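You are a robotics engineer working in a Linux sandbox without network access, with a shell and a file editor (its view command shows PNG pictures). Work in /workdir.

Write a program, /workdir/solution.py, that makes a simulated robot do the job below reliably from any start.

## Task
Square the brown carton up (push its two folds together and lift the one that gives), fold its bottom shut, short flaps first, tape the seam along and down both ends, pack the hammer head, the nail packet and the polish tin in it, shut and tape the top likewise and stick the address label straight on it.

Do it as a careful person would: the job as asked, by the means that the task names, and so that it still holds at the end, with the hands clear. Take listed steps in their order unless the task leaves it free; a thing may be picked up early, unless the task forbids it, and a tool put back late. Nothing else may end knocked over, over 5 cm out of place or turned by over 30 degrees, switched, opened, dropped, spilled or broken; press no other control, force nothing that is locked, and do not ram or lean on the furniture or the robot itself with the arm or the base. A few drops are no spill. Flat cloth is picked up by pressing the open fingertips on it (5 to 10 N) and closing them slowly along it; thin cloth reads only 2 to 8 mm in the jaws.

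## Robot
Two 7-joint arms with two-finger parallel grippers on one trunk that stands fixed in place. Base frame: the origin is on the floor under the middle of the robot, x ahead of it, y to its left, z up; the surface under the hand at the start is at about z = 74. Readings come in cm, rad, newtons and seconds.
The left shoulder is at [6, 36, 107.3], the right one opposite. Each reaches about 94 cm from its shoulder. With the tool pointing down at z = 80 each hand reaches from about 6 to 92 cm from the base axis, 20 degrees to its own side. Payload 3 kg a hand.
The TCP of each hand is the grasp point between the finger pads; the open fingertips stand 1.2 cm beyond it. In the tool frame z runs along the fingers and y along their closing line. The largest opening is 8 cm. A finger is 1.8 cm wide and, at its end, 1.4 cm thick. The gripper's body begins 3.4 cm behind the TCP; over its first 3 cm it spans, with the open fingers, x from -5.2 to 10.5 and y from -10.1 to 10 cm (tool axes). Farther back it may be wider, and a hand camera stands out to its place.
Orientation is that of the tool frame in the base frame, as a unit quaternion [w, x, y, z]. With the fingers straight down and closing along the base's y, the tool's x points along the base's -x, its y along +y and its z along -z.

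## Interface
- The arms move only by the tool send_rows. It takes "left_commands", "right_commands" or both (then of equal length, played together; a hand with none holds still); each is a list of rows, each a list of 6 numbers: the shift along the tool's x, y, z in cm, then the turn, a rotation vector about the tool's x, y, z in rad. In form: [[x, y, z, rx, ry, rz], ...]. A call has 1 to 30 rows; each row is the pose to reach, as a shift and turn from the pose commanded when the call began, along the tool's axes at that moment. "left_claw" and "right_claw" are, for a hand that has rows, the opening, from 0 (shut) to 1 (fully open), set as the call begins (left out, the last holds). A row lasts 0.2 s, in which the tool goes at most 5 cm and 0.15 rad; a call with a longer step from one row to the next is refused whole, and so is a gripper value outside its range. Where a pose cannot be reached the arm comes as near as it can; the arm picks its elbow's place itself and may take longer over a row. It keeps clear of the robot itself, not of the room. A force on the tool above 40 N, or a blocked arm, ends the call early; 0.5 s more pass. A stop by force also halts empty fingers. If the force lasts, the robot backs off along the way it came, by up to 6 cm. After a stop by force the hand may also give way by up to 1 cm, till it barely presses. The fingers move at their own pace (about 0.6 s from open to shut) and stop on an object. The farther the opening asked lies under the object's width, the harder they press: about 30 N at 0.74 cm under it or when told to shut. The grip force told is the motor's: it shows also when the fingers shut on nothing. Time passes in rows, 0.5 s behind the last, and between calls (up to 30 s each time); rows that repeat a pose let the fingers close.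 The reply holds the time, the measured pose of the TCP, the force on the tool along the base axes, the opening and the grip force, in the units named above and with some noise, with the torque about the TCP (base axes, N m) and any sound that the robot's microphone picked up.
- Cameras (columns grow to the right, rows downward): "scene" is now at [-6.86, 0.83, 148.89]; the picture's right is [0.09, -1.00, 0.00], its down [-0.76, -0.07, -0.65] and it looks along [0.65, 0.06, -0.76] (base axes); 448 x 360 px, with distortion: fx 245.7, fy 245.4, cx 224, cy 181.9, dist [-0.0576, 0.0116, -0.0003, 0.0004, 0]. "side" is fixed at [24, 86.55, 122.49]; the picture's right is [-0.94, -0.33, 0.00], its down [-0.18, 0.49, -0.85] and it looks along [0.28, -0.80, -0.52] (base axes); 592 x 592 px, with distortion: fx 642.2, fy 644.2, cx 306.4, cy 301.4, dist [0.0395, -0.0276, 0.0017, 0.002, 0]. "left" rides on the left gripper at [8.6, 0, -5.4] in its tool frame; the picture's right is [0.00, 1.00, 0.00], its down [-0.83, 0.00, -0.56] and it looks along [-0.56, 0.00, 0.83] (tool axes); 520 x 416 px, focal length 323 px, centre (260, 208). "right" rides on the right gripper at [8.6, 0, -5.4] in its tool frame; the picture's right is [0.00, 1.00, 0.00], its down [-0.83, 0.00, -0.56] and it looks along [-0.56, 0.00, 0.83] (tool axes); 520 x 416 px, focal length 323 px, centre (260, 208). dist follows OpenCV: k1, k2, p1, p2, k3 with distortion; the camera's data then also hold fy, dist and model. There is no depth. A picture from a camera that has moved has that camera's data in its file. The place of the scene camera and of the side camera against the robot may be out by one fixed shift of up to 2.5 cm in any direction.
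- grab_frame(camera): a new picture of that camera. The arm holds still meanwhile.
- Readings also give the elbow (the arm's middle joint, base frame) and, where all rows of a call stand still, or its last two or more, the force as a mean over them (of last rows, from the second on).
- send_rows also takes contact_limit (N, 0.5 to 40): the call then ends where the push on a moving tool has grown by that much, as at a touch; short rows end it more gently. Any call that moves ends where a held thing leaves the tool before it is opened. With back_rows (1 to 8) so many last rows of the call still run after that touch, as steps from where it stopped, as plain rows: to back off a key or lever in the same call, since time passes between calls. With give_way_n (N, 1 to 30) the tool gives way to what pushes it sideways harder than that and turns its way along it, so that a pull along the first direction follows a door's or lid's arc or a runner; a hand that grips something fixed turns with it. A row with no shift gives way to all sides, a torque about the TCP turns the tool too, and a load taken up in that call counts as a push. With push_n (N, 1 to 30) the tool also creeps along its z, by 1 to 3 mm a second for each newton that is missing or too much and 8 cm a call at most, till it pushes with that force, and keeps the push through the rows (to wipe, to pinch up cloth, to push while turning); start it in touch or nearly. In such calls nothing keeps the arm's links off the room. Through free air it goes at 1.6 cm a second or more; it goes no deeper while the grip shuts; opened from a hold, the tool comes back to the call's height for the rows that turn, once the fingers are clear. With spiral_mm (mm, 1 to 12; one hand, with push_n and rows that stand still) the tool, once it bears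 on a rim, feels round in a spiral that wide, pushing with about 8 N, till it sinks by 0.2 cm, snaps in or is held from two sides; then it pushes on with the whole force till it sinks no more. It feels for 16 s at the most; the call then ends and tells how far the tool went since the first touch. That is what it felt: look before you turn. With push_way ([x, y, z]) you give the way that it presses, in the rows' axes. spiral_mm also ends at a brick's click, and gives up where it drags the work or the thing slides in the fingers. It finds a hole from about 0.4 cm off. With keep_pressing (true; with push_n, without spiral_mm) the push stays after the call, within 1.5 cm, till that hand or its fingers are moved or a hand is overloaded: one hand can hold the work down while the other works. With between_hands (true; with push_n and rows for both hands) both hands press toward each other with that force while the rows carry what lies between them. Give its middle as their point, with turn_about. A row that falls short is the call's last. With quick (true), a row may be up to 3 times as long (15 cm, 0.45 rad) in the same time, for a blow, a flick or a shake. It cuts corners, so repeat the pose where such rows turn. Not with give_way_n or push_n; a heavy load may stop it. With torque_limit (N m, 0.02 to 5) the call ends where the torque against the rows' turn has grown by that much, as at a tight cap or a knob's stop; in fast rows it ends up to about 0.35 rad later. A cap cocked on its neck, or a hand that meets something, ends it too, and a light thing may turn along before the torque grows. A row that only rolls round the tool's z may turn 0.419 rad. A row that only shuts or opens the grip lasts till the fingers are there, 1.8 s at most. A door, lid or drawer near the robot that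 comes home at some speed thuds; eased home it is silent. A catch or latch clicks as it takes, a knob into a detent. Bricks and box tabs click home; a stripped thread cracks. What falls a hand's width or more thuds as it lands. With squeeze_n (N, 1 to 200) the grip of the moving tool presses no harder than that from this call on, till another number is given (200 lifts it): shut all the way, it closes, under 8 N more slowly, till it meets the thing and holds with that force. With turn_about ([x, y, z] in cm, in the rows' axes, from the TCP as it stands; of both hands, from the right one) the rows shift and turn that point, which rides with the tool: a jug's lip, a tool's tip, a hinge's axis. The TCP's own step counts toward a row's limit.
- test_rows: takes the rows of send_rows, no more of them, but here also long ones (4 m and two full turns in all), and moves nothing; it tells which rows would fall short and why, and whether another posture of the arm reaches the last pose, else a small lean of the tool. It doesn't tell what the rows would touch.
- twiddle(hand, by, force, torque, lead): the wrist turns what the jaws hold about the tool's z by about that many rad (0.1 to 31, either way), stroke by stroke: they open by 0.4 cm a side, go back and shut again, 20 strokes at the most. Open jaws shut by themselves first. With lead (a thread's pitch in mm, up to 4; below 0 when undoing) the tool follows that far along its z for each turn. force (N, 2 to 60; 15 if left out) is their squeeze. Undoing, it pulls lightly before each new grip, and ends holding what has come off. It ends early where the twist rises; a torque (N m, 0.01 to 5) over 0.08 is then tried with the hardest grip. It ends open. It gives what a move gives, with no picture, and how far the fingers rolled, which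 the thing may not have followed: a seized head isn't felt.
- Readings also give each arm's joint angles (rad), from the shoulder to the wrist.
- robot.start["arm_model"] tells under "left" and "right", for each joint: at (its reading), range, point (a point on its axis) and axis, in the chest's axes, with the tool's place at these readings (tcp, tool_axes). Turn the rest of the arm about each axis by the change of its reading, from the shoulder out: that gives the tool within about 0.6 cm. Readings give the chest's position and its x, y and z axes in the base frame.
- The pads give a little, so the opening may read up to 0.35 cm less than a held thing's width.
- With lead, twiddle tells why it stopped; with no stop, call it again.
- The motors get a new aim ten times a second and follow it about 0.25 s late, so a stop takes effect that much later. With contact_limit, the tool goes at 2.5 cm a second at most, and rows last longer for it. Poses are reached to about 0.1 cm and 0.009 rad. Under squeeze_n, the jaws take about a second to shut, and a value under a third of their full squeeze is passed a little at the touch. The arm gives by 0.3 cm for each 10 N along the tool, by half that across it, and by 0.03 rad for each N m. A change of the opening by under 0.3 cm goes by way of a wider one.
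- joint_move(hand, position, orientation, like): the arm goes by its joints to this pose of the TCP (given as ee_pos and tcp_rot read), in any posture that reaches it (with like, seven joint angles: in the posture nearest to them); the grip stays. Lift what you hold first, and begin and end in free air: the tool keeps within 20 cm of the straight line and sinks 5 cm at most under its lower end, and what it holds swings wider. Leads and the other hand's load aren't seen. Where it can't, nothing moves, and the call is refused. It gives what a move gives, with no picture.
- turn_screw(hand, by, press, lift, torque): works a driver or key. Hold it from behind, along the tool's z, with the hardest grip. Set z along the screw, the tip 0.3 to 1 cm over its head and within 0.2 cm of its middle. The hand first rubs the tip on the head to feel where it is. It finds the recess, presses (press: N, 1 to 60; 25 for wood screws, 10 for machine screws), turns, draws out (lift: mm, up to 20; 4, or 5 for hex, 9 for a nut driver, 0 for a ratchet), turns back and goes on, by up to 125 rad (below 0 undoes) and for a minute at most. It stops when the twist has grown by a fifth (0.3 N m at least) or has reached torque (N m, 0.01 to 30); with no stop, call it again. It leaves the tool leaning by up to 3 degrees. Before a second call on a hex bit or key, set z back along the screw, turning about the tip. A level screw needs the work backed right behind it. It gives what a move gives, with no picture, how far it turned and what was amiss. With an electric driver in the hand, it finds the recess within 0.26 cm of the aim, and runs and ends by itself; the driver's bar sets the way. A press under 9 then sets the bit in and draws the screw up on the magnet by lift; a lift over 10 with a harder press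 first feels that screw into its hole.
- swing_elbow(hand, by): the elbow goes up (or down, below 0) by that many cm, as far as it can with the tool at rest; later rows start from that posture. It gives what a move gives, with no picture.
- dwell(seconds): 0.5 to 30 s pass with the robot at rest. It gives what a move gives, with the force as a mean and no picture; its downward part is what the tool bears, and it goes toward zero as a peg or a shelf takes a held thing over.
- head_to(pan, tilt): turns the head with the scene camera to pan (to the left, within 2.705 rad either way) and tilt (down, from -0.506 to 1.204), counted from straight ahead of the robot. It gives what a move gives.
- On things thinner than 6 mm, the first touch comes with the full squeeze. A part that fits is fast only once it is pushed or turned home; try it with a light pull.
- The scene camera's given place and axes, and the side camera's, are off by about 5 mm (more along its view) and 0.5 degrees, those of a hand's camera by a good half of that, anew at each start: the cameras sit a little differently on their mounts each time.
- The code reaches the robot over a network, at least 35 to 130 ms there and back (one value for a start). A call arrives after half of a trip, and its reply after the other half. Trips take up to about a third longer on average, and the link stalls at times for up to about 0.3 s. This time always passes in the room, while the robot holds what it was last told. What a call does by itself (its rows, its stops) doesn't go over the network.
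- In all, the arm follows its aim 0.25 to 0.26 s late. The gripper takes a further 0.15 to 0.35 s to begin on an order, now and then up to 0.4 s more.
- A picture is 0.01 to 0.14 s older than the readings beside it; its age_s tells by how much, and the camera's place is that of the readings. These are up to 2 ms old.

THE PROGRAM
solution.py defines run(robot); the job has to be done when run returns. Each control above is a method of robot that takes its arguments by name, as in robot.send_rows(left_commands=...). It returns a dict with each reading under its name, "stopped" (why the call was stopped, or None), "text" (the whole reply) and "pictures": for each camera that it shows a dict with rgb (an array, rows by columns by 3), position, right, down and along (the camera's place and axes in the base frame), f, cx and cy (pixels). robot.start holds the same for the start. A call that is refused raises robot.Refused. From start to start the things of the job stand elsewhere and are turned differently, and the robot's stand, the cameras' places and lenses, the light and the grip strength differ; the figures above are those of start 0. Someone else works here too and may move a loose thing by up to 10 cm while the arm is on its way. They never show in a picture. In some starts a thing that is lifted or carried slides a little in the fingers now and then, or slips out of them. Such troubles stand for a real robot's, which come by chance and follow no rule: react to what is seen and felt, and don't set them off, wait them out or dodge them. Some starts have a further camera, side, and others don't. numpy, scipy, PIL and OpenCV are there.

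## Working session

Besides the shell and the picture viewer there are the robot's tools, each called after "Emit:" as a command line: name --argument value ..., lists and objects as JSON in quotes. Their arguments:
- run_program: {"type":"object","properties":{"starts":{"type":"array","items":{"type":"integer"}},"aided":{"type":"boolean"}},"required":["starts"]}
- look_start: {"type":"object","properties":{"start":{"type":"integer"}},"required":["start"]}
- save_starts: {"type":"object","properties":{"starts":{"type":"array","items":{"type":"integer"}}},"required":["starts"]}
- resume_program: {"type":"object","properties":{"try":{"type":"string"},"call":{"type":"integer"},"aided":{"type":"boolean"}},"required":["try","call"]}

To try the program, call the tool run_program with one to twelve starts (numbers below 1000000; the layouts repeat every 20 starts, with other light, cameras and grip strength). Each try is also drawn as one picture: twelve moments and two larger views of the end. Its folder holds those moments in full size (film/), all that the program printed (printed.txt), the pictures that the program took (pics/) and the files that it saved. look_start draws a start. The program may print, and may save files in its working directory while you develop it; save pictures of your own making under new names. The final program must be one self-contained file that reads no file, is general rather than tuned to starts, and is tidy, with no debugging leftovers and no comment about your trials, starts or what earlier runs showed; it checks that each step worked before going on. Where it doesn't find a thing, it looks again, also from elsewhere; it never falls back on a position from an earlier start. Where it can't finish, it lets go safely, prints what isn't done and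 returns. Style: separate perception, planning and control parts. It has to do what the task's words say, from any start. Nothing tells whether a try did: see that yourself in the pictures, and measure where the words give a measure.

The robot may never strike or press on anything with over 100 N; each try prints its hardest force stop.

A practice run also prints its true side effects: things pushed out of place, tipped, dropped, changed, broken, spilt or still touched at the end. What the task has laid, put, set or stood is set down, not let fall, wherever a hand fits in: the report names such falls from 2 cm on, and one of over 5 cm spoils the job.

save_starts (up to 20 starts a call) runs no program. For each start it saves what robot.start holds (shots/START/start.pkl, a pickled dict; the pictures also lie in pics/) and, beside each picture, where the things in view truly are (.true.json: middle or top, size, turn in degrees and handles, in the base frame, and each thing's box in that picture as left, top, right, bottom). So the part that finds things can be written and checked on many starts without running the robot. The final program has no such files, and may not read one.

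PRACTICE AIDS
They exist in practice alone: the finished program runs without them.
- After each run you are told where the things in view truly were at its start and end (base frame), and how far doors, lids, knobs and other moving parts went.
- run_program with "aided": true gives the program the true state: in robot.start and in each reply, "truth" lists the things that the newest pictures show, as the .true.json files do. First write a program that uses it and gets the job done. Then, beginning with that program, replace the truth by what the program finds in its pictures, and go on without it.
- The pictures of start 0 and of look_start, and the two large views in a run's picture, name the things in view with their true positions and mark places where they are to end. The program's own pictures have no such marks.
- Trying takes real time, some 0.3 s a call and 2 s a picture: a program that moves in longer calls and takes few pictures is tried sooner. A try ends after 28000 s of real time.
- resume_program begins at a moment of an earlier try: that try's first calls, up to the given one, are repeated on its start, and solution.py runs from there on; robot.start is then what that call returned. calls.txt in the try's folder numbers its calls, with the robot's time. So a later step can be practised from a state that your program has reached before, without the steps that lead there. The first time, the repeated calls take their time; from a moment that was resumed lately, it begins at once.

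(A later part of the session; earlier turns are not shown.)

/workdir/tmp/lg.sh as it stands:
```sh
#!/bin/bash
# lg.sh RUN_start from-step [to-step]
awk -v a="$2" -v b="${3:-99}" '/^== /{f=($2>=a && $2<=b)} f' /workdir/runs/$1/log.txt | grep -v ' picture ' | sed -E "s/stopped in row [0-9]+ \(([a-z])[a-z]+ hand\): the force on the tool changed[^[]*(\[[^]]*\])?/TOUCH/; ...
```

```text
truly, parts that move: brown carton right top flap turns from 90 (shut) to 0 (open) degrees: -0 at the start, -0 to 133.6 on the way, 89.9 at the end; brown carton back wall turns from 90 (shut) to 0 (open) degrees: 178 at the start, 45 to 178 on the way, 92.7 at the end; brown carton back top flap turns from 90 (shut) to 0 (open) degrees: 0 at the start, -157.5 to 90.3 on the way, 90.3 at the end; brown carton back bottom flap turns from 90 (shut) to 0 (open) degrees: 0 at the start, -0.1 to 90.5 on the way, 90 at the end; brown carton left top flap turns from 90 (shut) to 0 (open) degrees: 0 at the start, 0 to 136.2 on the way, 89.9 at the end; brown carton front top flap turns from 90 (shut) to 0 (open) degrees: 0 at the start, -157.5 to 90.6 on the way, 90.2 at the end; brown carton left wall turns from 90 (shut) to 0 (open) degrees: 2 at the start, 2 to 135 on the way, 87.3 at the end; brown carton left bottom flap turns from 90 (shut) to 0 (open) degrees: 0 at the start, 0 to 156.6 on the way, 89.6 at the end
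call 31 Trying to square the carton up: a move was stopped (stopped in row 2 (left hand): the force on the tool passed its limit at 40 N (the readings are from after the stop); the commanded pose is now the measured one).
tape 1 1.0 1.0
tape -1 1.0 1.0
tape 1 1.0 1.0
tape -1 1.0 1.0
label [0.  3.8 9.5] -0.7431973963736596
done 369

start 40: the program ran to its end; ended at 149 s after 36 calls; force stops 0; side effects: none; picture: runs/057_start40/film.png
truly, at the start (base frame, cm): brown carton middle [51.0, 19.0, 74.2], turned -90.0 degrees; hammer head middle [41.1, 45.2, 75.5], turned -103.0 degrees; brown carton inside top [47.0, 19.0, 81.3], turned -90.0 degrees; nail packet middle [50.7, 35.5, 75.4], turned -49.0 degrees; polish tin middle [45.3, -30.5, 75.6], turned -61.0 degrees; address label middle [61.3, 43.0, 81.5], turned -90.0 degrees; brown carton back top flap middle [59.1, 5.0, 75.1], turned to 0.0 degrees (shut 90.0, open 0.0); red tape gun middle [57.4, -16.6, 76.9], turned 10.0 degrees; brown carton back wall middle [51.0, 5.0, 75.1], turned to 178.0 degrees (shut 90.0, open 0.0); leaflet middle [85.9, 12.0, 87.3], turned -90.0 degrees; brown carton back bottom flap middle [42.9, 5.0, 75.1], turned to 0.0 degrees (shut 90.0, open 0.0); brown carton front top flap middle [59.1, 19.0, 74.2], turned to 0.0 degrees (shut 90.0, open 0.0); label feeder middle [65.1, 43.0, 77.7], turned -90.0 degrees; brown carton left bottom flap middle [43.3, 22.0, 74.8], turned to 0.0 degrees (shut 90.0, open 0.0); brown carton left top flap middle [58.7, 22.0, 74.8], turned to 0.0 degrees (shut 90.0, open 0.0); brown carton left wall middle [51.0, 22.0, 74.8], turned to 2.0 degrees (shut 90.0, open 0.0)
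truly, at the end (base frame, cm): brown carton middle [51.0, 19.0, 74.2], turned -90.0 degrees; hammer head middle [41.1, 45.2, 75.5], turned -103.0 degrees; brown carton inside top [47.0, 19.0, 81.3], turned -90.0 degrees; nail packet middle [50.7, 35.5, 75.4], turned -49.0 degrees; polish tin middle [45.3, -30.5, 75.6], turned -61.0 degrees; address label middle [61.3, 43.0, 81.5], turned -90.0 degrees; red tape gun middle [57.4, -16.6, 76.9], turned 10.0 degrees; brown carton right top flap middle [58.7, 2.0, 74.4], turned to -0.0 degrees (shut 90.0, open 0.0); brown carton right wall middle [51.0, 2.0, 74.4], turned to 2.0 degrees (shut 90.0, open 0.0); brown carton back top flap middle [59.1, 5.0, 75.1], turned to 0.0 degrees (shut 90.0, open 0.0); brown carton back wall middle [51.0, 5.0, 75.1], turned to 178.0 degrees (shut 90.0, open 0.0); brown carton right bottom flap middle [43.3, 2.0, 74.4], turned to -0.0 degrees (shut 90.0, open 0.0); brown carton back bottom flap middle [42.9, 5.0, 75.1], turned to 0.0 degrees (shut 90.0, open 0.0); brown carton front top flap middle [59.1, 19.0, 74.2], turned to 0.0 degrees (shut 90.0, open 0.0); leaflet middle [85.9, 12.0, 87.3], turned -90.0 degrees; brown carton front bottom flap middle [42.9, 19.0, 74.2], turned to 0.0 degrees (shut 90.0, open 0.0)
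truly, parts that move: brown carton back top flap turns from 90 (shut) to 0 (open) degrees: 0 at the start, 0 to 0 on the way, 0 at the end; brown carton back wall turns from 90 (shut) to 0 (open) degrees: 178 at the start, 178 to 178 on the way, 178 at the end; brown carton back bottom flap turns from 90 (shut) to 0 (open) degrees: 0 at the start, 0 to 0 on the way, 0 at the end; brown carton front top flap turns from 90 (shut) to 0 (open) degrees: 0 at the start, 0 to 0 on the way, 0 at the end; brown carton left bottom flap turns from 90 (shut) to 0 (open) degrees: 0 at the start, 0 to 0 on the way, 0 at the end; brown carton left top flap turns from 90 (shut) to 0 (open) degrees: 0 at the start, 0 to 0 on the way, 0 at the end; brown carton left wall turns from 90 (shut) to 0 (open) degrees: 2 at the start, 2 to 2 on the way, 2 at the end; brown carton front bottom flap turns from 90 (shut) to 0 (open) degrees: 0 at the start, 0 to 0 on the way, 0 at the end
call 18 Trying to square the carton up: the tape gun does not stay in one place.
call 27 Trying to square the carton up: the tape gun does not stay in one place.
call 36 Trying to square the carton up: the tape gun does not stay in one place.

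start 41: the program ran to its end; ended at 162 s after 36 calls; force stops 0; side effects: none; picture: runs/057_start41/film.png
truly, at the start (base frame, cm): brown carton middle [53.3, 20.2, 74.2], turned -109.0 degrees; hammer head middle [37.8, 51.4, 75.5], turned 45.0 degrees; brown carton inside top [49.6, 21.5, 81.3], turned -109.0 degrees; nail packet middle [39.7, 41.4, 75.4], turned 92.0 degrees; polish tin middle [43.8, -34.0, 75.6], turned -21.0 degrees; address label middle [56.3, 43.0, 81.5], turned -90.0 degrees; label feeder middle [60.1, 43.0, 77.7], turned -90.0 degrees; brown carton back bottom flap middle [41.1, 9.7, 75.1], turned to 0.0 degrees (shut 90.0, open 0.0); brown carton right bottom flap middle [40.5, 6.7, 74.4], turned to -0.0 degrees (shut 90.0, open 0.0); brown carton back wall middle [48.8, 7.0, 75.1], turned to 178.0 degrees (shut 90.0, open 0.0); brown carton back top flap middle [56.5, 4.4, 75.1], turned to 0.0 degrees (shut 90.0, open 0.0); brown carton left bottom flap middle [47.0, 25.6, 74.8], turned to 0.0 degrees (shut 90.0, open 0.0); brown carton front bottom flap middle [45.6, 22.9, 74.2], turned to 0.0 degrees (shut 90.0, open 0.0); red tape gun middle [52.4, -16.6, 76.9], turned 10.0 degrees; brown carton left wall middle [54.3, 23.1, 74.8], turned to 2.0 degrees (shut 90.0, open 0.0); brown carton front top flap middle [61.0, 17.6, 74.2], turned to 0.0 degrees (shut 90.0, open 0.0)
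truly, at the end (base frame, cm): brown carton middle [53.3, 20.2, 74.2], turned -109.0 degrees; hammer head middle [37.8, 51.4, 75.5], turned 45.0 degrees; brown carton inside top [49.6, 21.5, 81.3], turned -109.0 degrees; nail packet middle [39.7, 41.4, 75.4], turned 92.0 degrees; polish tin middle [43.8, -34.0, 75.6], turned -21.0 degrees; address label middle [56.3, 43.0, 81.5], turned -90.0 degrees; red tape gun middle [52.4, -16.6, 76.9], turned 10.0 degrees; brown carton right top flap middle [55.1, 1.6, 74.4], turned to -0.0 degrees (shut 90.0, open 0.0); brown carton right wall middle [47.8, 4.1, 74.4], turned to 2.0 degrees (shut 90.0, open 0.0); brown carton back top flap middle [56.5, 4.4, 75.1], turned to 0.0 degrees (shut 90.0, open 0.0); brown carton back wall middle [48.8, 7.0, 75.1], turned to 178.0 degrees (shut 90.0, open 0.0); brown carton right bottom flap middle [40.5, 6.7, 74.4], turned to -0.0 degrees (shut 90.0, open 0.0); brown carton back bottom flap middle [41.1, 9.7, 75.1], turned to 0.0 degrees (shut 90.0, open 0.0); brown carton front top flap middle [61.0, 17.6, 74.2], turned to 0.0 degrees (shut 90.0, open 0.0); leaflet middle [80.9, 12.0, 87.3], turned -90.0 degrees; brown carton left top flap middle [61.6, 20.6, 74.8], turned to 0.0 degrees (shut 90.0, open 0.0)
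truly, parts that move: brown carton back bottom flap turns from 90 (shut) to 0 (open) degrees: 0 at the start, 0 to 0 on the way, 0 at the end; brown carton right bottom flap turns from 90 (shut) to 0 (open) degrees: -0 at the start, -0 to -0 on the way, -0 at the end; brown carton back wall turns from 90 (shut) to 0 (open) degrees: 178 at the start, 178 to 178 on the way, 178 at the end; brown carton back top flap turns from 90 (shut) to 0 (open) degrees: 0 at the start, 0 to 0 on the way, 0 at the end; brown carton left bottom flap turns from 90 (shut) to 0 (open) degrees: 0 at the start, 0 to 0 on the way, 0 at the end; brown carton front bottom flap turns from 90 (shut) to 0 (open) degrees: 0 at the start, 0 to 0 on the way, 0 at the end; brown carton left wall turns from 90 (shut) to 0 (open) degrees: 2 at the start, 2 to 2 on the way, 2 at the end; brown carton front top flap turns from 90 (shut) to 0 (open) degrees: 0 at the start, 0 to 0 on the way, 0 at the end
call 18 Trying to square the carton up: the tape gun does not stay in one place.
call 27 Trying to square the carton up: the tape gun does not stay in one place.
call 36 Trying to square the carton up: the tape gun does not stay in one place.

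start 44: the program ran to its end; ended at 365 s after 86 calls; force stops 0; side effects: none; picture: runs/057_start44/film.png
truly, at the start (base frame, cm): hammer head middle [46.4, 55.5, 75.5], turned 118.0 degrees; brown carton inside top [37.9, 13.0, 81.3], turned -60.0 degrees; nail packet middle [44.0, 38.1, 75.4], turned -124.0 degrees; polish tin middle [59.6, -31.9, 75.6], turned 51.0 degrees; address label middle [57.1, 40.0, 81.5], turned -106.0 degrees; label feeder middle [60.7, 38.9, 77.7], turned -106.0 degrees; red tape gun middle [52.4, -16.6, 76.9], turned 10.0 degrees; brown carton right top flap middle [56.4, 4.0, 74.4], turned to -0.0 degrees (shut 90.0, open 0.0); brown carton back top flap middle [55.3, 6.8, 75.1], turned to 0.0 degrees (shut 90.0, open 0.0); brown carton right wall middle [49.7, 0.2, 74.4], turned to 2.0 degrees (shut 90.0, open 0.0); brown carton back wall middle [48.2, 2.8, 75.1], turned to 178.0 degrees (shut 90.0, open 0.0); brown carton right bottom flap middle [42.9, -3.6, 74.4], turned to -0.0 degrees (shut 90.0, open 0.0); brown carton back bottom flap middle [41.1, -1.2, 75.1], turned to 0.0 degrees (shut 90.0, open 0.0); leaflet middle [85.1, 11.6, 87.3], turned -95.0 degrees; brown carton left top flap middle [46.5, 21.4, 74.8], turned to 0.0 degrees (shut 90.0, open 0.0); brown carton front top flap middle [48.4, 19.0, 74.2], turned to 0.0 degrees (shut 90.0, open 0.0)
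truly, at the end (base frame, cm): hammer head middle [49.2, 55.5, 75.5], turned 118.0 degrees; brown carton inside top [37.9, 13.0, 81.3], turned -60.0 degrees; nail packet middle [41.7, 48.4, 75.4], turned -124.0 degrees; polish tin middle [59.6, -31.9, 75.6], turned 51.0 degrees; address label middle [57.1, 40.0, 81.5], turned -106.0 degrees; red tape gun middle [52.4, -16.6, 76.9], turned 10.0 degrees; brown carton right bottom flap middle [42.9, -3.6, 74.4], turned to -0.0 degrees (shut 90.0, open 0.0); brown carton right wall middle [49.7, 0.2, 74.4], turned to 2.0 degrees (shut 90.0, open 0.0); brown carton back bottom flap middle [41.1, -1.2, 75.1], turned to 0.0 degrees (shut 90.0, open 0.0); brown carton back wall middle [48.2, 2.8, 75.1], turned to 178.0 degrees (shut 90.0, open 0.0); brown carton right top flap middle [56.4, 4.0, 74.4], turned to -0.0 degrees (shut 90.0, open 0.0); brown carton back top flap middle [55.3, 6.8, 75.1], turned to 0.0 degrees (shut 90.0, open 0.0); brown carton front bottom flap middle [34.2, 11.0, 74.2], turned to 0.0 degrees (shut 90.0, open 0.0); brown carton left bottom flap middle [33.1, 13.8, 74.8], turned to 0.0 degrees (shut 90.0, open 0.0); brown carton left wall middle [39.8, 17.6, 74.8], turned to 2.0 degrees (shut 90.0, open 0.0); brown carton left top flap middle [46.5, 21.4, 74.8], turned to 0.0 degrees (shut 90.0, open 0.0)
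truly, parts that move: brown carton right top flap turns from 90 (shut) to 0 (open) degrees: -0 at the start, -0 to -0 on the way, -0 at the end; brown carton back top flap turns from 90 (shut) to 0 (open) degrees: 0 at the start, 0 to 0 on the way, 0 at the end; brown carton right wall turns from 90 (shut) to 0 (open) degrees: 2 at the start, 2 to 2 on the way, 2 at the end; brown carton back wall turns from 90 (shut) to 0 (open) degrees: 178 at the start, 178 to 178 on the way, 178 at the end; brown carton right bottom flap turns from 90 (shut) to 0 (open) degrees: -0 at the start, -0 to -0 on the way, -0 at the end; brown carton back bottom flap turns from 90 (shut) to 0 (open) degrees: 0 at the start, 0 to 0 on the way, 0 at the end; brown carton left top flap turns from 90 (shut) to 0 (open) degrees: 0 at the start, 0 to 0 on the way, 0 at the end; brown carton front top flap turns from 90 (shut) to 0 (open) degrees: 0 at the start, 0 to 0 on the way, 0 at the end
call 60 Trying to square the carton up: the tape gun does not stay in one place.
call 73 Trying to square the carton up: the tape gun does not stay in one place.
call 86 Trying to square the carton up: the tape gun does not stay in one place.

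start 47: the program ran to its end; ended at 269 s after 56 calls; force stops 0; side effects: none; picture: runs/057_start47/film.png
truly, at the start (base frame, cm): brown carton middle [44.4, 1.1, 74.2], turned -115.0 degrees; hammer head middle [45.6, 39.5, 75.5], turned 4.0 degrees; brown carton inside top [40.8, 2.8, 81.3], turned -115.0 degrees; nail packet middle [41.5, 25.5, 75.4], turned -142.0 degrees; polish tin middle [39.0, -41.7, 75.6], turned 47.0 degrees; address label middle [57.1, 26.5, 81.5], turned -110.0 degrees; label feeder middle [60.7, 25.2, 77.7], turned -110.0 degrees; red tape gun middle [52.4, -26.6, 76.9], turned 10.0 degrees; leaflet middle [81.4, 9.6, 87.3], turned -89.0 degrees; brown carton back top flap middle [45.8, -15.0, 75.1], turned to 0.0 degrees (shut 90.0, open 0.0); brown carton front top flap middle [51.8, -2.4, 74.2], turned to 0.0 degrees (shut 90.0, open 0.0); brown carton left top flap middle [52.7, 0.5, 74.8], turned to 0.0 degrees (shut 90.0, open 0.0); brown carton left wall middle [45.7, 3.8, 74.8], turned to 2.0 degrees (shut 90.0, open 0.0); brown carton left bottom flap middle [38.7, 7.1, 74.8], turned to 0.0 degrees (shut 90.0, open 0.0); brown carton back wall middle [38.5, -11.6, 75.1], turned to 178.0 degrees (shut 90.0, open 0.0); brown carton front bottom flap middle [37.0, 4.6, 74.2], turned to 0.0 degrees (shut 90.0, open 0.0)
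truly, at the end (base frame, cm): brown carton middle [44.4, 1.1, 74.2], turned -115.0 degrees; hammer head middle [45.6, 39.5, 75.5], turned 4.0 degrees; brown carton inside top [40.8, 2.8, 81.3], turned -115.0 degrees; nail packet middle [43.0, 28.1, 75.4], turned -142.0 degrees; polish tin middle [39.0, -41.7, 75.6], turned 47.0 degrees; address label middle [57.1, 26.5, 81.5], turned -110.0 degrees; red tape gun middle [52.4, -26.6, 76.9], turned 10.0 degrees; brown carton back top flap middle [45.8, -15.0, 75.1], turned to 0.0 degrees (shut 90.0, open 0.0); brown carton back wall middle [38.5, -11.6, 75.1], turned to 178.0 degrees (shut 90.0, open 0.0); brown carton front top flap middle [51.8, -2.4, 74.2], turned to 0.0 degrees (shut 90.0, open 0.0); brown carton right bottom flap middle [30.2, -11.0, 74.4], turned to -0.0 degrees (shut 90.0, open 0.0); brown carton back bottom flap middle [31.1, -8.1, 75.1], turned to 0.0 degrees (shut 90.0, open 0.0); brown carton left top flap middle [52.7, 0.5, 74.8], turned to 0.0 degrees (shut 90.0, open 0.0); brown carton left wall middle [45.7, 3.8, 74.8], turned to 2.0 degrees (shut 90.0, open 0.0); brown carton front bottom flap middle [37.0, 4.6, 74.2], turned to 0.0 degrees (shut 90.0, open 0.0); brown carton left bottom flap middle [38.7, 7.1, 74.8], turned to 0.0 degrees (shut 90.0, open 0.0)
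truly, parts that move: brown carton back top flap turns from 90 (shut) to 0 (open) degrees: 0 at the start, 0 to 0 on the way, 0 at the end; brown carton front top flap turns from 90 (shut) to 0 (open) degrees: 0 at the start, 0 to 0 on the way, 0 at the end; brown carton left top flap turns from 90 (shut) to 0 (open) degrees: 0 at the start, 0 to 0 on the way, 0 at the end; brown carton left wall turns from 90 (shut) to 0 (open) degrees: 2 at the start, 2 to 2 on the way, 2 at the end; brown carton left bottom flap turns from 90 (shut) to 0 (open) degrees: 0 at the start, 0 to 0 on the way, 0 at the end; brown carton back wall turns from 90 (shut) to 0 (open) degrees: 178 at the start, 178 to 178 on the way, 178 at the end; brown carton front bottom flap turns from 90 (shut) to 0 (open) degrees: 0 at the start, 0 to 0 on the way, 0 at the end; brown carton back bottom flap turns from 90 (shut) to 0 (open) degrees: 0 at the start, 0 to 0 on the way, 0 at the end
call 30 Trying to square the carton up: the tape gun does not stay in one place.
call 43 Trying to square the carton up: the tape gun does not stay in one place.
call 56 Trying to square the carton up: the tape gun does not stay in one place.

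start 48: the program ran to its end; ended at 1088 s after 350 calls; force stops 0; side effects: none; picture: runs/057_start48/film.png
truly, at the start (base frame, cm): hammer head middle [52.2, 46.8, 75.5], turned -155.0 degrees; brown carton inside top [65.3, 13.6, 81.3], turned -178.0 degrees; nail packet middle [47.7, 34.6, 75.4], turned 12.0 degrees; polish tin middle [62.5, -35.2, 75.6], turned -135.0 degrees; address label middle [64.7, 42.7, 81.5], turned -59.0 degrees; brown carton left top flap middle [68.8, 2.0, 74.8], turned to 0.0 degrees (shut 90.0, open 0.0); red tape gun middle [62.4, -16.6, 76.9], turned 10.0 degrees; brown carton front top flap middle [65.8, 1.5, 74.2], turned to 0.0 degrees (shut 90.0, open 0.0); brown carton left wall middle [68.5, 9.7, 74.8], turned to 2.0 degrees (shut 90.0, open 0.0); brown carton back top flap middle [51.8, 0.9, 75.1], turned to 0.0 degrees (shut 90.0, open 0.0); label feeder middle [68.0, 44.6, 77.7], turned -59.0 degrees; brown carton right top flap middle [48.8, 1.2, 74.4], turned to -0.0 degrees (shut 90.0, open 0.0); brown carton back wall middle [51.5, 9.0, 75.1], turned to 178.0 degrees (shut 90.0, open 0.0); brown carton left bottom flap middle [68.2, 17.5, 74.8], turned to 0.0 degrees (shut 90.0, open 0.0); leaflet middle [90.4, 16.1, 87.3], turned -94.0 degrees; brown carton front bottom flap middle [65.1, 17.7, 74.2], turned to 0.0 degrees (shut 90.0, open 0.0)
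truly, at the end (base frame, cm): brown carton middle [56.4, 5.6, 78.7], turned -176.0 degrees; hammer head middle [58.7, 15.6, 76.2], turned -176.0 degrees; brown carton inside top [55.9, 12.8, 74.8], turned -176.0 degrees; nail packet middle [59.2, 11.4, 76.1], turned 4.0 degrees; polish tin middle [51.9, 12.2, 76.3], turned 46.0 degrees; address label middle [55.2, 16.4, 83.5], turned -87.0 degrees; brown carton back top flap middle [55.0, 16.4, 83.3], turned to 90.3 degrees (shut 90.0, open 0.0); brown carton front top flap middle [56.1, 9.2, 83.3], turned to 90.2 degrees (shut 90.0, open 0.0); brown carton right top flap middle [48.9, 12.5, 82.9], turned to 89.9 degrees (shut 90.0, open 0.0); brown carton left top flap middle [62.1, 13.1, 82.9], turned to 89.9 degrees (shut 90.0, open 0.0); brown carton back wall middle [54.7, 19.9, 78.7], turned to 92.7 degrees (shut 90.0, open 0.0); brown carton left wall middle [65.7, 13.5, 78.7], turned to 87.3 degrees (shut 90.0, open 0.0); red tape gun middle [62.4, -16.9, 76.9], turned 10.0 degrees; brown carton right wall middle [45.4, 12.1, 78.7], turned to 87.3 degrees (shut 90.0, open 0.0); brown carton back bottom flap middle [55.0, 16.4, 74.2], turned to 90.0 degrees (shut 90.0, open 0.0); brown carton front bottom flap middle [56.1, 9.2, 74.2], turned to 90.0 degrees (shut 90.0, open 0.0)
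truly, parts that move: brown carton left top flap turns from 90 (shut) to 0 (open) degrees: 0 at the start, 0 to 136.1 on the way, 89.9 at the end; brown carton front top flap turns from 90 (shut) to 0 (open) degrees: 0 at the start, -155.9 to 90.6 on the way, 90.2 at the end; brown carton left wall turns from 90 (shut) to 0 (open) degrees: 2 at the start, 2 to 135 on the way, 87.3 at the end; brown carton back top flap turns from 90 (shut) to 0 (open) degrees: 0 at the start, -158.1 to 90.3 on the way, 90.3 at the end; brown carton right top flap turns from 90 (shut) to 0 (open) degrees: -0 at the start, -0 to 133.7 on the way, 89.9 at the end; brown carton back wall turns from 90 (shut) to 0 (open) degrees: 178 at the start, 45 to 178 on the way, 92.7 at the end; brown carton left bottom flap turns from 90 (shut) to 0 (open) degrees: 0 at the start, 0 to 159.4 on the way, 89.6 at the end; brown carton front bottom flap turns from 90 (shut) to 0 (open) degrees: 0 at the start, 0 to 90.5 on the way, 90 at the end
tape 1 1.0 1.0
tape -1 1.0 1.0
tape 1 1.0 1.0
tape -1 1.0 1.0
label [-0.   3.7  9.5] -1.0319281961369597
done 350

start 51: the program ran to its end; ended at 211 s after 51 calls; force stops 1, the hardest at 40 N; side effects: none; picture: runs/057_start51/film.png
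truly, at the start (base frame, cm): hammer head middle [37.8, 30.5, 75.5], turned -101.0 degrees; brown carton inside top [53.5, 9.1, 81.3], turned -153.0 degrees; nail packet middle [44.6, 41.5, 75.4], turned 58.0 degrees; polish tin middle [48.7, -43.9, 75.6], turned -70.0 degrees; address label middle [56.3, 33.0, 81.5], turned -90.0 degrees; leaflet middle [80.9, 2.0, 87.3], turned -90.0 degrees; label feeder middle [60.1, 33.0, 77.7], turned -90.0 degrees; brown carton left top flap middle [61.5, 0.1, 74.8], turned to 0.0 degrees (shut 90.0, open 0.0); brown carton front top flap middle [59.0, -1.6, 74.2], turned to 0.0 degrees (shut 90.0, open 0.0); red tape gun middle [52.4, -26.6, 76.9], turned 10.0 degrees; brown carton back top flap middle [46.6, -8.0, 75.1], turned to 0.0 degrees (shut 90.0, open 0.0); brown carton left wall middle [58.0, 7.0, 74.8], turned to 2.0 degrees (shut 90.0, open 0.0); brown carton right top flap middle [43.7, -9.0, 74.4], turned to -0.0 degrees (shut 90.0, open 0.0); brown carton back wall middle [42.9, -0.8, 75.1], turned to 178.0 degrees (shut 90.0, open 0.0); brown carton right wall middle [40.2, -2.2, 74.4], turned to 2.0 degrees (shut 90.0, open 0.0); brown carton left bottom flap middle [54.5, 13.9, 74.8], turned to 0.0 degrees (shut 90.0, open 0.0)
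truly, at the end (base frame, cm): hammer head middle [37.8, 30.5, 75.5], turned -101.0 degrees; brown carton inside top [53.5, 9.1, 81.3], turned -153.0 degrees; nail packet middle [46.2, 46.4, 75.4], turned 58.0 degrees; polish tin middle [48.7, -43.9, 75.6], turned -70.0 degrees; address label middle [56.3, 33.0, 81.5], turned -90.0 degrees; red tape gun middle [52.4, -26.6, 76.9], turned 10.0 degrees; label feeder middle [60.1, 33.0, 77.7], turned -90.0 degrees; brown carton back top flap middle [46.6, -8.0, 75.1], turned to 0.0 degrees (shut 90.0, open 0.0); brown carton right top flap middle [43.7, -9.0, 74.4], turned to -0.0 degrees (shut 90.0, open 0.0); brown carton back wall middle [42.9, -0.8, 75.1], turned to 178.0 degrees (shut 90.0, open 0.0); brown carton front top flap middle [59.0, -1.6, 74.2], turned to 0.0 degrees (shut 90.0, open 0.0); brown carton right wall middle [40.2, -2.2, 74.4], turned to 2.0 degrees (shut 90.0, open 0.0); brown carton left top flap middle [61.5, 0.1, 74.8], turned to 0.0 degrees (shut 90.0, open 0.0); brown carton left bottom flap middle [54.5, 13.9, 74.8], turned to 0.0 degrees (shut 90.0, open 0.0); brown carton front bottom flap middle [51.6, 12.8, 74.2], turned to 0.0 degrees (shut 90.0, open 0.0); brown carton left wall middle [58.0, 7.0, 74.8], turned to 2.0 degrees (shut 90.0, open 0.0)
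truly, parts that move: brown carton left top flap turns from 90 (shut) to 0 (open) degrees: 0 at the start, 0 to 0 on the way, 0 at the end; brown carton front top flap turns from 90 (shut) to 0 (open) degrees: 0 at the start, 0 to 0 on the way, 0 at the end; brown carton back top flap turns from 90 (shut) to 0 (open) degrees: 0 at the start, 0 to 0 on the way, 0 at the end; brown carton left wall turns from 90 (shut) to 0 (open) degrees: 2 at the start, 2 to 2 on the way, 2 at the end; brown carton right top flap turns from 90 (shut) to 0 (open) degrees: -0 at the start, -0 to -0 on the way, -0 at the end; brown carton back wall turns from 90 (shut) to 0 (open) degrees: 178 at the start, 178 to 178 on the way, 178 at the end; brown carton right wall turns from 90 (shut) to 0 (open) degrees: 2 at the start, 2 to 2 on the way, 2 at the end; brown carton left bottom flap turns from 90 (shut) to 0 (open) degrees: 0 at the start, 0 to 0 on the way, 0 at the end
call 22 Trying to square the carton up: a move was stopped (stopped in row 2 (left hand): the force on the tool passed its limit at 40 N (the readings are from after the stop); the commanded pose is now the measured one).
call 40 Trying to square the carton up: the tape gun does not stay in one place.
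call 51 Trying to square the carton up: the tape gun does not stay in one place.

start 52: the program ran to its end; ended at 565 s after 170 calls; force stops 0; side effects: none; picture: runs/057_start52/film.png
truly, at the start (base frame, cm): brown carton middle [38.1, 10.9, 74.2], turned -68.0 degrees; hammer head middle [29.8, 37.6, 75.5], turned -22.0 degrees; brown carton inside top [34.5, 9.4, 81.3], turned -68.0 degrees; nail packet middle [40.5, 38.9, 75.4], turned -82.0 degrees; polish tin middle [42.2, -39.0, 75.6], turned -160.0 degrees; address label middle [47.5, 32.0, 81.5], turned -87.0 degrees; red tape gun middle [47.4, -21.6, 76.9], turned 10.0 degrees; brown carton back top flap middle [50.9, 1.0, 75.1], turned to 0.0 degrees (shut 90.0, open 0.0); brown carton back wall middle [43.4, -2.1, 75.1], turned to 178.0 degrees (shut 90.0, open 0.0); leaflet middle [75.1, -0.9, 87.3], turned -89.0 degrees; brown carton back bottom flap middle [35.8, -5.1, 75.1], turned to 0.0 degrees (shut 90.0, open 0.0); label feeder middle [51.3, 32.2, 77.7], turned -87.0 degrees; brown carton front top flap middle [45.7, 13.9, 74.2], turned to 0.0 degrees (shut 90.0, open 0.0); brown carton left top flap middle [44.2, 16.6, 74.8], turned to 0.0 degrees (shut 90.0, open 0.0); brown carton left wall middle [37.0, 13.7, 74.8], turned to 2.0 degrees (shut 90.0, open 0.0); brown carton front bottom flap middle [30.6, 7.9, 74.2], turned to 0.0 degrees (shut 90.0, open 0.0)
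truly, at the end (base frame, cm): brown carton middle [45.1, -2.1, 78.7], turned 176.0 degrees; hammer head middle [29.8, 37.6, 75.5], turned -22.0 degrees; brown carton inside top [45.6, 5.0, 74.8], turned 176.0 degrees; nail packet middle [41.3, 41.7, 75.4], turned -82.0 degrees; polish tin middle [38.8, -45.1, 75.6], turned -160.0 degrees; address label middle [47.5, 32.0, 81.5], turned -87.0 degrees; brown carton front top flap middle [45.1, -2.1, 86.9], turned to 0.6 degrees (shut 90.0, open 0.0); brown carton back top flap middle [45.4, 12.2, 86.9], turned to 0.7 degrees (shut 90.0, open 0.0); brown carton left top flap middle [55.4, 4.4, 86.5], turned to 0.0 degrees (shut 90.0, open 0.0); brown carton right top flap middle [35.1, 5.7, 86.5], turned to 0.0 degrees (shut 90.0, open 0.0); brown carton back wall middle [45.4, 12.2, 78.7], turned to 92.7 degrees (shut 90.0, open 0.0); red tape gun middle [47.4, -21.9, 76.9], turned 9.0 degrees; brown carton left wall middle [55.4, 4.4, 78.7], turned to 87.3 degrees (shut 90.0, open 0.0); label feeder middle [51.3, 32.2, 77.7], turned -87.0 degrees; brown carton front bottom flap middle [45.3, 1.4, 74.2], turned to 90.3 degrees (shut 90.0, open 0.0); brown carton right wall middle [35.1, 5.7, 78.7], turned to 87.3 degrees (shut 90.0, open 0.0)
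truly, parts that move: brown carton back top flap turns from 90 (shut) to 0 (open) degrees: 0 at the start, -0.4 to 1.4 on the way, 0.7 at the end; brown carton back wall turns from 90 (shut) to 0 (open) degrees: 178 at the start, 45 to 178 on the way, 92.7 at the end; brown carton back bottom flap turns from 90 (shut) to 0 (open) degrees: 0 at the start, -0.7 to 90.5 on the way, 90.3 at the end; brown carton front top flap turns from 90 (shut) to 0 (open) degrees: 0 at the start, -0.4 to 1.3 on the way, 0.6 at the end; brown carton left top flap turns from 90 (shut) to 0 (open) degrees: 0 at the start, 0 to 0 on the way, 0 at the end; brown carton left wall turns from 90 (shut) to 0 (open) degrees: 2 at the start, 2 to 135 on the way, 87.3 at the end; brown carton front bottom flap turns from 90 (shut) to 0 (open) degrees: 0 at the start, 0 to 90.5 on the way, 90.3 at the end; brown carton left bottom flap turns from 90 (shut) to 0 (open) degrees: 0 at the start, 0 to 155.7 on the way, 92 at the end
tape 1 1.0 1.0
tape -1 1.0 1.0
call 166 Trying to turn the carton upright: the left hand fell short.
call 168 Trying to turn the carton upright: the left hand fell short.
call 170 Trying to turn the carton upright: the left hand fell short.

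start 53: the program ran to its end; ended at 1002 s after 282 calls; force stops 3, the hardest at 40 N; side effects: order label feed is still touched; order carton front top is still touched; picture: runs/057_start53/film.png
truly, at the start (base frame, cm): brown carton middle [43.8, 7.4, 74.2], turned -115.0 degrees; hammer head middle [30.0, 27.4, 75.5], turned 92.0 degrees; brown carton inside top [40.2, 9.0, 81.3], turned -115.0 degrees; nail packet middle [33.5, 43.0, 75.4], turned -155.0 degrees; polish tin middle [26.4, -21.0, 75.6], turned -164.0 degrees; address label middle [46.4, 30.8, 81.5], turned -84.0 degrees; brown carton back top flap middle [45.3, -8.7, 75.1], turned to 0.0 degrees (shut 90.0, open 0.0); label feeder middle [50.2, 31.2, 77.7], turned -84.0 degrees; brown carton back wall middle [37.9, -5.3, 75.1], turned to 178.0 degrees (shut 90.0, open 0.0); brown carton front top flap middle [51.1, 4.0, 74.2], turned to 0.0 degrees (shut 90.0, open 0.0); brown carton left top flap middle [52.0, 6.9, 74.8], turned to 0.0 degrees (shut 90.0, open 0.0); red tape gun middle [47.4, -26.6, 76.9], turned 10.0 degrees; brown carton left wall middle [45.0, 10.1, 74.8], turned to 2.0 degrees (shut 90.0, open 0.0); brown carton back bottom flap middle [30.5, -1.9, 75.1], turned to 0.0 degrees (shut 90.0, open 0.0); brown carton front bottom flap middle [36.4, 10.8, 74.2], turned to 0.0 degrees (shut 90.0, open 0.0); brown carton left bottom flap middle [38.0, 13.4, 74.8], turned to 0.0 degrees (shut 90.0, open 0.0)
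truly, at the end (base frame, cm): brown carton middle [48.1, -2.9, 78.7], turned 177.0 degrees; hammer head middle [51.2, 6.5, 76.2], turned -4.0 degrees; brown carton inside top [48.5, 4.2, 74.8], turned 177.0 degrees; nail packet middle [51.4, 2.4, 76.1], turned -3.0 degrees; polish tin middle [44.2, 3.9, 76.3], turned 12.0 degrees; address label middle [46.4, 30.8, 81.5], turned -84.0 degrees; brown carton left top flap middle [54.8, 3.8, 82.9], turned to 89.6 degrees (shut 90.0, open 0.0); brown carton back top flap middle [48.5, 15.0, 83.0], turned to -94.8 degrees (shut 90.0, open 0.0); brown carton front top flap middle [48.3, 0.6, 83.4], turned to 89.1 degrees (shut 90.0, open 0.0); brown carton left wall middle [58.4, 3.7, 78.7], turned to 87.6 degrees (shut 90.0, open 0.0); brown carton back wall middle [48.3, 11.4, 78.7], turned to 92.4 degrees (shut 90.0, open 0.0); brown carton left bottom flap middle [54.8, 3.8, 74.5], turned to 89.7 degrees (shut 90.0, open 0.0); label feeder middle [50.2, 31.2, 77.7], turned -84.0 degrees; brown carton front bottom flap middle [48.3, 0.6, 74.2], turned to 90.0 degrees (shut 90.0, open 0.0); brown carton back bottom flap middle [48.1, 7.9, 74.2], turned to 90.0 degrees (shut 90.0, open 0.0); brown carton right top flap middle [41.6, 4.7, 82.9], turned to 89.6 degrees (shut 90.0, open 0.0)
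truly, parts that move: brown carton back top flap turns from 90 (shut) to 0 (open) degrees: 0 at the start, -156.6 to 1.5 on the way, -94.8 at the end; brown carton back wall turns from 90 (shut) to 0 (open) degrees: 178 at the start, 45 to 178 on the way, 92.4 at the end; brown carton front top flap turns from 90 (shut) to 0 (open) degrees: 0 at the start, -158.4 to 90.6 on the way, 89.1 at the end; brown carton left top flap turns from 90 (shut) to 0 (open) degrees: 0 at the start, 0 to 136.2 on the way, 89.6 at the end; brown carton left wall turns from 90 (shut) to 0 (open) degrees: 2 at the start, 2 to 135 on the way, 87.6 at the end; brown carton back bottom flap turns from 90 (shut) to 0 (open) degrees: 0 at the start, -0.1 to 90.5 on the way, 90 at the end; brown carton front bottom flap turns from 90 (shut) to 0 (open) degrees: 0 at the start, 0 to 90.5 on the way, 90 at the end; brown carton left bottom flap turns from 90 (shut) to 0 (open) degrees: 0 at the start, 0 to 156.7 on the way, 89.7 at the end
tape 1 1.0 1.0
tape -1 1.0 1.0
call 254 Trying to shut and tape the top: a move was stopped (stopped in row 30 (left hand): the force on the tool passed its limit at 40 N (the readings are from after the stop); the commanded pose is now the measured one).
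call 268 Trying to shut and tape the top: a move was stopped (stopped in row 30 (left hand): the force on the tool passed its limit at 40 N (the readings are from after the stop); the commanded pose is now the measured one).
call 282 Trying to shut and tape the top: a move was stopped (stopped in row 30 (left hand): the force on the tool passed its limit at 40 N (the readings are from after the stop); the commanded pose is now the measured one).

start 55: the program ran to its end; ended at 1214 s after 393 calls; force stops 0; side effects: none; picture: runs/057_start55/film.png
truly, at the start (base frame, cm): brown carton middle [52.2, 3.4, 74.2], turned -144.0 degrees; hammer head middle [34.8, 25.1, 75.5], turned -94.0 degrees; brown carton inside top [49.9, 6.6, 81.3], turned -144.0 degrees; nail packet middle [37.5, 38.0, 75.4], turned -172.0 degrees; polish tin middle [49.3, -43.0, 75.6], turned -146.0 degrees; address label middle [47.7, 37.0, 81.5], turned -107.0 degrees; label feeder middle [51.3, 35.9, 77.7], turned -107.0 degrees; leaflet middle [77.4, 2.4, 87.3], turned -91.0 degrees; brown carton left top flap middle [59.2, -1.1, 74.8], turned to 0.0 degrees (shut 90.0, open 0.0); red tape gun middle [47.4, -26.6, 76.9], turned 10.0 degrees; brown carton front top flap middle [56.9, -3.2, 74.2], turned to 0.0 degrees (shut 90.0, open 0.0); brown carton back top flap middle [45.6, -11.4, 75.1], turned to 0.0 degrees (shut 90.0, open 0.0); brown carton left bottom flap middle [50.1, 11.4, 74.8], turned to 0.0 degrees (shut 90.0, open 0.0); brown carton left wall middle [54.6, 5.2, 74.8], turned to 2.0 degrees (shut 90.0, open 0.0); brown carton front bottom flap middle [47.4, 10.0, 74.2], turned to 0.0 degrees (shut 90.0, open 0.0); brown carton back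 wall middle [40.8, -4.8, 75.1], turned to 178.0 degrees (shut 90.0, open 0.0)
truly, at the end (base frame, cm): brown carton middle [47.8, -1.1, 78.7], turned -180.0 degrees; hammer head middle [51.0, 8.4, 76.2], turned -180.0 degrees; brown carton inside top [47.7, 6.0, 74.8], turned -180.0 degrees; nail packet middle [50.8, 4.4, 76.1], turned -179.0 degrees; polish tin middle [43.3, 5.7, 76.3], turned -122.0 degrees; address label middle [47.0, 9.6, 83.5], turned -89.0 degrees; brown carton back top flap middle [47.0, 9.6, 83.3], turned to 90.3 degrees (shut 90.0, open 0.0); brown carton front top flap middle [47.8, 2.4, 83.3], turned to 90.2 degrees (shut 90.0, open 0.0); brown carton right top flap middle [40.8, 6.1, 82.9], turned to 90.0 degrees (shut 90.0, open 0.0); brown carton left top flap middle [54.0, 5.9, 82.9], turned to 90.0 degrees (shut 90.0, open 0.0); brown carton back wall middle [47.0, 13.2, 78.7], turned to 92.7 degrees (shut 90.0, open 0.0); brown carton right wall middle [37.2, 6.0, 78.7], turned to 87.3 degrees (shut 90.0, open 0.0); brown carton left wall middle [57.6, 6.1, 78.7], turned to 87.3 degrees (shut 90.0, open 0.0); label feeder middle [51.3, 35.9, 77.7], turned -107.0 degrees; leaflet middle [77.4, 2.4, 87.3], turned -91.0 degrees; red tape gun middle [47.4, -26.9, 76.9], turned 11.0 degrees
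truly, parts that move: brown carton left top flap turns from 90 (shut) to 0 (open) degrees: 0 at the start, 0 to 136 on the way, 90 at the end; brown carton front top flap turns from 90 (shut) to 0 (open) degrees: 0 at the start, -157.7 to 90.6 on the way, 90.2 at the end; brown carton back top flap turns from 90 (shut) to 0 (open) degrees: 0 at the start, -157.8 to 90.3 on the way, 90.3 at the end; brown carton left bottom flap turns from 90 (shut) to 0 (open) degrees: 0 at the start, 0 to 157.9 on the way, 89.7 at the end; brown carton left wall turns from 90 (shut) to 0 (open) degrees: 2 at the start, 2 to 135 on the way, 87.3 at the end; brown carton front bottom flap turns from 90 (shut) to 0 (open) degrees: 0 at the start, 0 to 90.5 on the way, 90 at the end; brown carton back wall turns from 90 (shut) to 0 (open) degrees: 178 at the start, 45 to 178 on the way, 92.7 at the end; brown carton back bottom flap turns from 90 (shut) to 0 (open) degrees: 0 at the start, -0.1 to 90.5 on the way, 90 at the end
tape 1 1.0 1.0
tape -1 1.0 1.0
tape 1 1.0 1.0
tape -1 1.0 1.0
label [-0.3  3.6  9.5] 0.27603828032286515
done 393
```

```bash
cd /workdir; W=200 tmp/lg.sh 057_start40 0 2 | sed -n 8,34p; for r in 30 38 51; do echo "--- $r"; grep -B6 -A3 -m1 TROUBLE runs/057_start$r/log.txt | cut -c1-190; done
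```

```text
 found brown carton (51.2,12.1,-0.0) 
 found polish tin (45.3,-30.6,3.3) [([45.3, -30.5], -61.0, 0)]
 found nail packet (50.8,35.5,131.5) [([50.7, 35.5], -49.0, 0)]
 found hammer head (41.2,45.4,-103.1) [([41.1, 45.2], -103.0, 0)]
== 1 - site None
== 2 square the carton up site None
10 s2 R[44. -54.2 35. ] F[-0.8 0.1 -0.5] T0.04 w8.00 
11 s2 L[57.3 -16.6 21.8] F[0.3 0.3 1.4] T0.02 w8.00 
 found tape gun (55.9,-17.3,8.0) [([57.4, -16.6], 10.0, 0)]
13 s2 L[55.8 -17.3 22. ] F[-0.6 0. 0.2] T0.02 w8.00 
 found tape gun (57.4,-16.8,9.6) [([57.4, -16.6], 10.0, 0)]
15 s2 L[57.4 -16.7 21.9] F[0.3 0.1 -0.1] T0.01 w8.00 
 found tape gun (55.8,-17.3,7.7) [([57.4, -16.6], 10.0, 0)]
17 s2 L[55.9 -17.3 22.1] F[0.6 0.1 0.6] T0.02 w8.00 
 found tape gun (57.4,-16.8,9.7) [([57.4, -16.6], 10.0, 0)]
 TROUBLE the tape gun does not stay in one place ['square_up', 'lay_out', 'clear_away', 'drag', 'approach']
19 s2 L[56. -17.4 26.1] F[0.8 -0.1 0.6] T0.03 w8.00 R[44. -54.2 39.1] F[0.2 0. 0. ] T0.02 w8.00 
20 s2 L[57.3 -16.9 22. ] F[-1. -0.4 0.2] T0.02 w8.00 
 found tape gun (55.8,-17.3,7.9) [([57.4, -16.6], 10.0, 0)]
22 s2 L[55.8 -17.3 22. ] F[0.4 -0.2 0.5] T0.01 w8.00 
 found tape gun (57.4,-16.8,9.6) [([57.4, -16.6], 10.0, 0)]
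24 s2 L[57.3 -16.8 21.9] F[0.4 0.1 0.4] T0.02 w8.00 
 found tape gun (55.9,-17.3,8.0) [([57.4, -16.6], 10.0, 0)]
26 s2 L[55.9 -17.4 21.9] F[-0.1 0.5 -0.8] T0.02 w8.00 
 found tape gun (57.4,-16.8,9.8) [([57.4, -16.6], 10.0, 0)]
 TROUBLE the tape gun does not stay in one place ['square_up', 'lay_out', 'clear_away', 'drag', 'approach']
28 s2 L[55.9 -17.2 26. ] F[0.1 -0.4 -0.1] T0.02 w8.00 R[44. -54.1 43.1] F[-0.2 -0.2 0. ] T0.02 w8.00 
--- 30
64 s5 send   L[-29.7 -10.  17.3] F[-0.1 -0.2 -0.1] T0.06 w8.00  
65 s5 picture left
   found hammer head (55.5,28.2,-169.3) [([55.9, 28.3], -169.0, 0)]
66 s5 send   L[-29.6 -10.6  4.8] F[-0.3 0.1 0.1] T0.04 w0.51  
67 s5 send p  L[-29.6 -10.4  4.2] F[-0.5 -0.9 6.6] T0.09 w0.51  
68 s5 send p  L[-29.9 -10.7  4.2] F[-0.4 -0.5 1.4] T0.04 w0.51 stopped in row 2 (left hand): the force on the tool passed its limit at 40 N (the readings are from after the stop); the comman
   TROUBLE a move was stopped (stopped in row 2 (left hand): the force on the tool passed its limit at 40 N (the readings are from after the stop); the commanded pose is now the measured one
69 s5 send   L[-29.9 -10.6  8.3] F[-0.4 -0.5 -0.9] T0.05 w0.51 R[12.1 6.9 36.6] F[0.7 -0.8 0. ] T0.03 w7.96  
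70 s5 send   L[-29.7 -11.6 32.8] F[-0.1 0.5 0. ] T0.04 w7.95 R[-0.3 6.3 32.9] F[-1.  1.  0.2] T0.03 w7.96  
71 s5 picture left
--- 38
28 s2 picture left
   found hammer head (53.1,50.0,-131.3) [([53.3, 50.4], -130.0, 0)]
29 s2 send   L[53.1 49.8 4.9] F[-0.4 -0.3 0.7] T0.01 w0.51  
30 s2 send p  L[53. 49.7 4.2] F[-3.7 -1.6 8.9] T0.06 w0.51  
      near: hands 99.0 fixed 1.2
31 s2 send p  L[53.1 50.  4.2] F[-0.2 0.2 0. ] T0.08 w0.51 stopped in row 2 (left hand): the force on the tool passed its limit at 40 N (the readings are from after the stop); the commanded 
   TROUBLE a move was stopped (stopped in row 2 (left hand): the force on the tool passed its limit at 40 N (the readings are from after the stop); the commanded pose is now the measured one
32 s2 send   L[53.2 50.  8.3] F[0.1 0.5 -0.5] T0.01 w0.51 R[47.3 -11.4 46.7] F[-0.2 -0.1 0.1] T0.02 w8.00  
33 s2 send   L[53.1 50. 17.1] F[-0.8 0.3 0.3] T0.02 w8.00  
34 s2 picture left
--- 51
18 s2 send   L[43.4 44.3 17.2] F[0.3 -0.6 0.7] T0.02 w7.97  
19 s2 picture left
   found nail packet (43.9,44.4,58.4) [([44.0, 44.3], 58.0, 0)]
20 s2 send   L[43.1 44.1 4.9] F[0.8 -0.1 0.1] T0.03 w0.56  
21 s2 send p  L[43.1 44.1 4.2] F[-1.7 -0.1 8.8] T0.13 w0.56  
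22 s2 send p  L[43.4 44.3 4.2] F[0.1 -1.  0.3] T0.01 w0.57 stopped in row 2 (left hand): the force on the tool passed its limit at 40 N (the readings are from after the stop); the commanded 
   TROUBLE a move was stopped (stopped in row 2 (left hand): the force on the tool passed its limit at 40 N (the readings are from after the stop); the commanded pose is now the measured one
23 s2 send   L[44.5 44.3 8.1] F[0.  0.6 -0.5] T0.04 w0.55 R[64. -14.  42.3] F[-0.1 -0.8 0.5] T0.03 w7.98  
24 s2 send   L[43.3 44.6 17.2] F[0.2 -0.3 0.7] T0.04 w7.99  
25 s2 picture left
```

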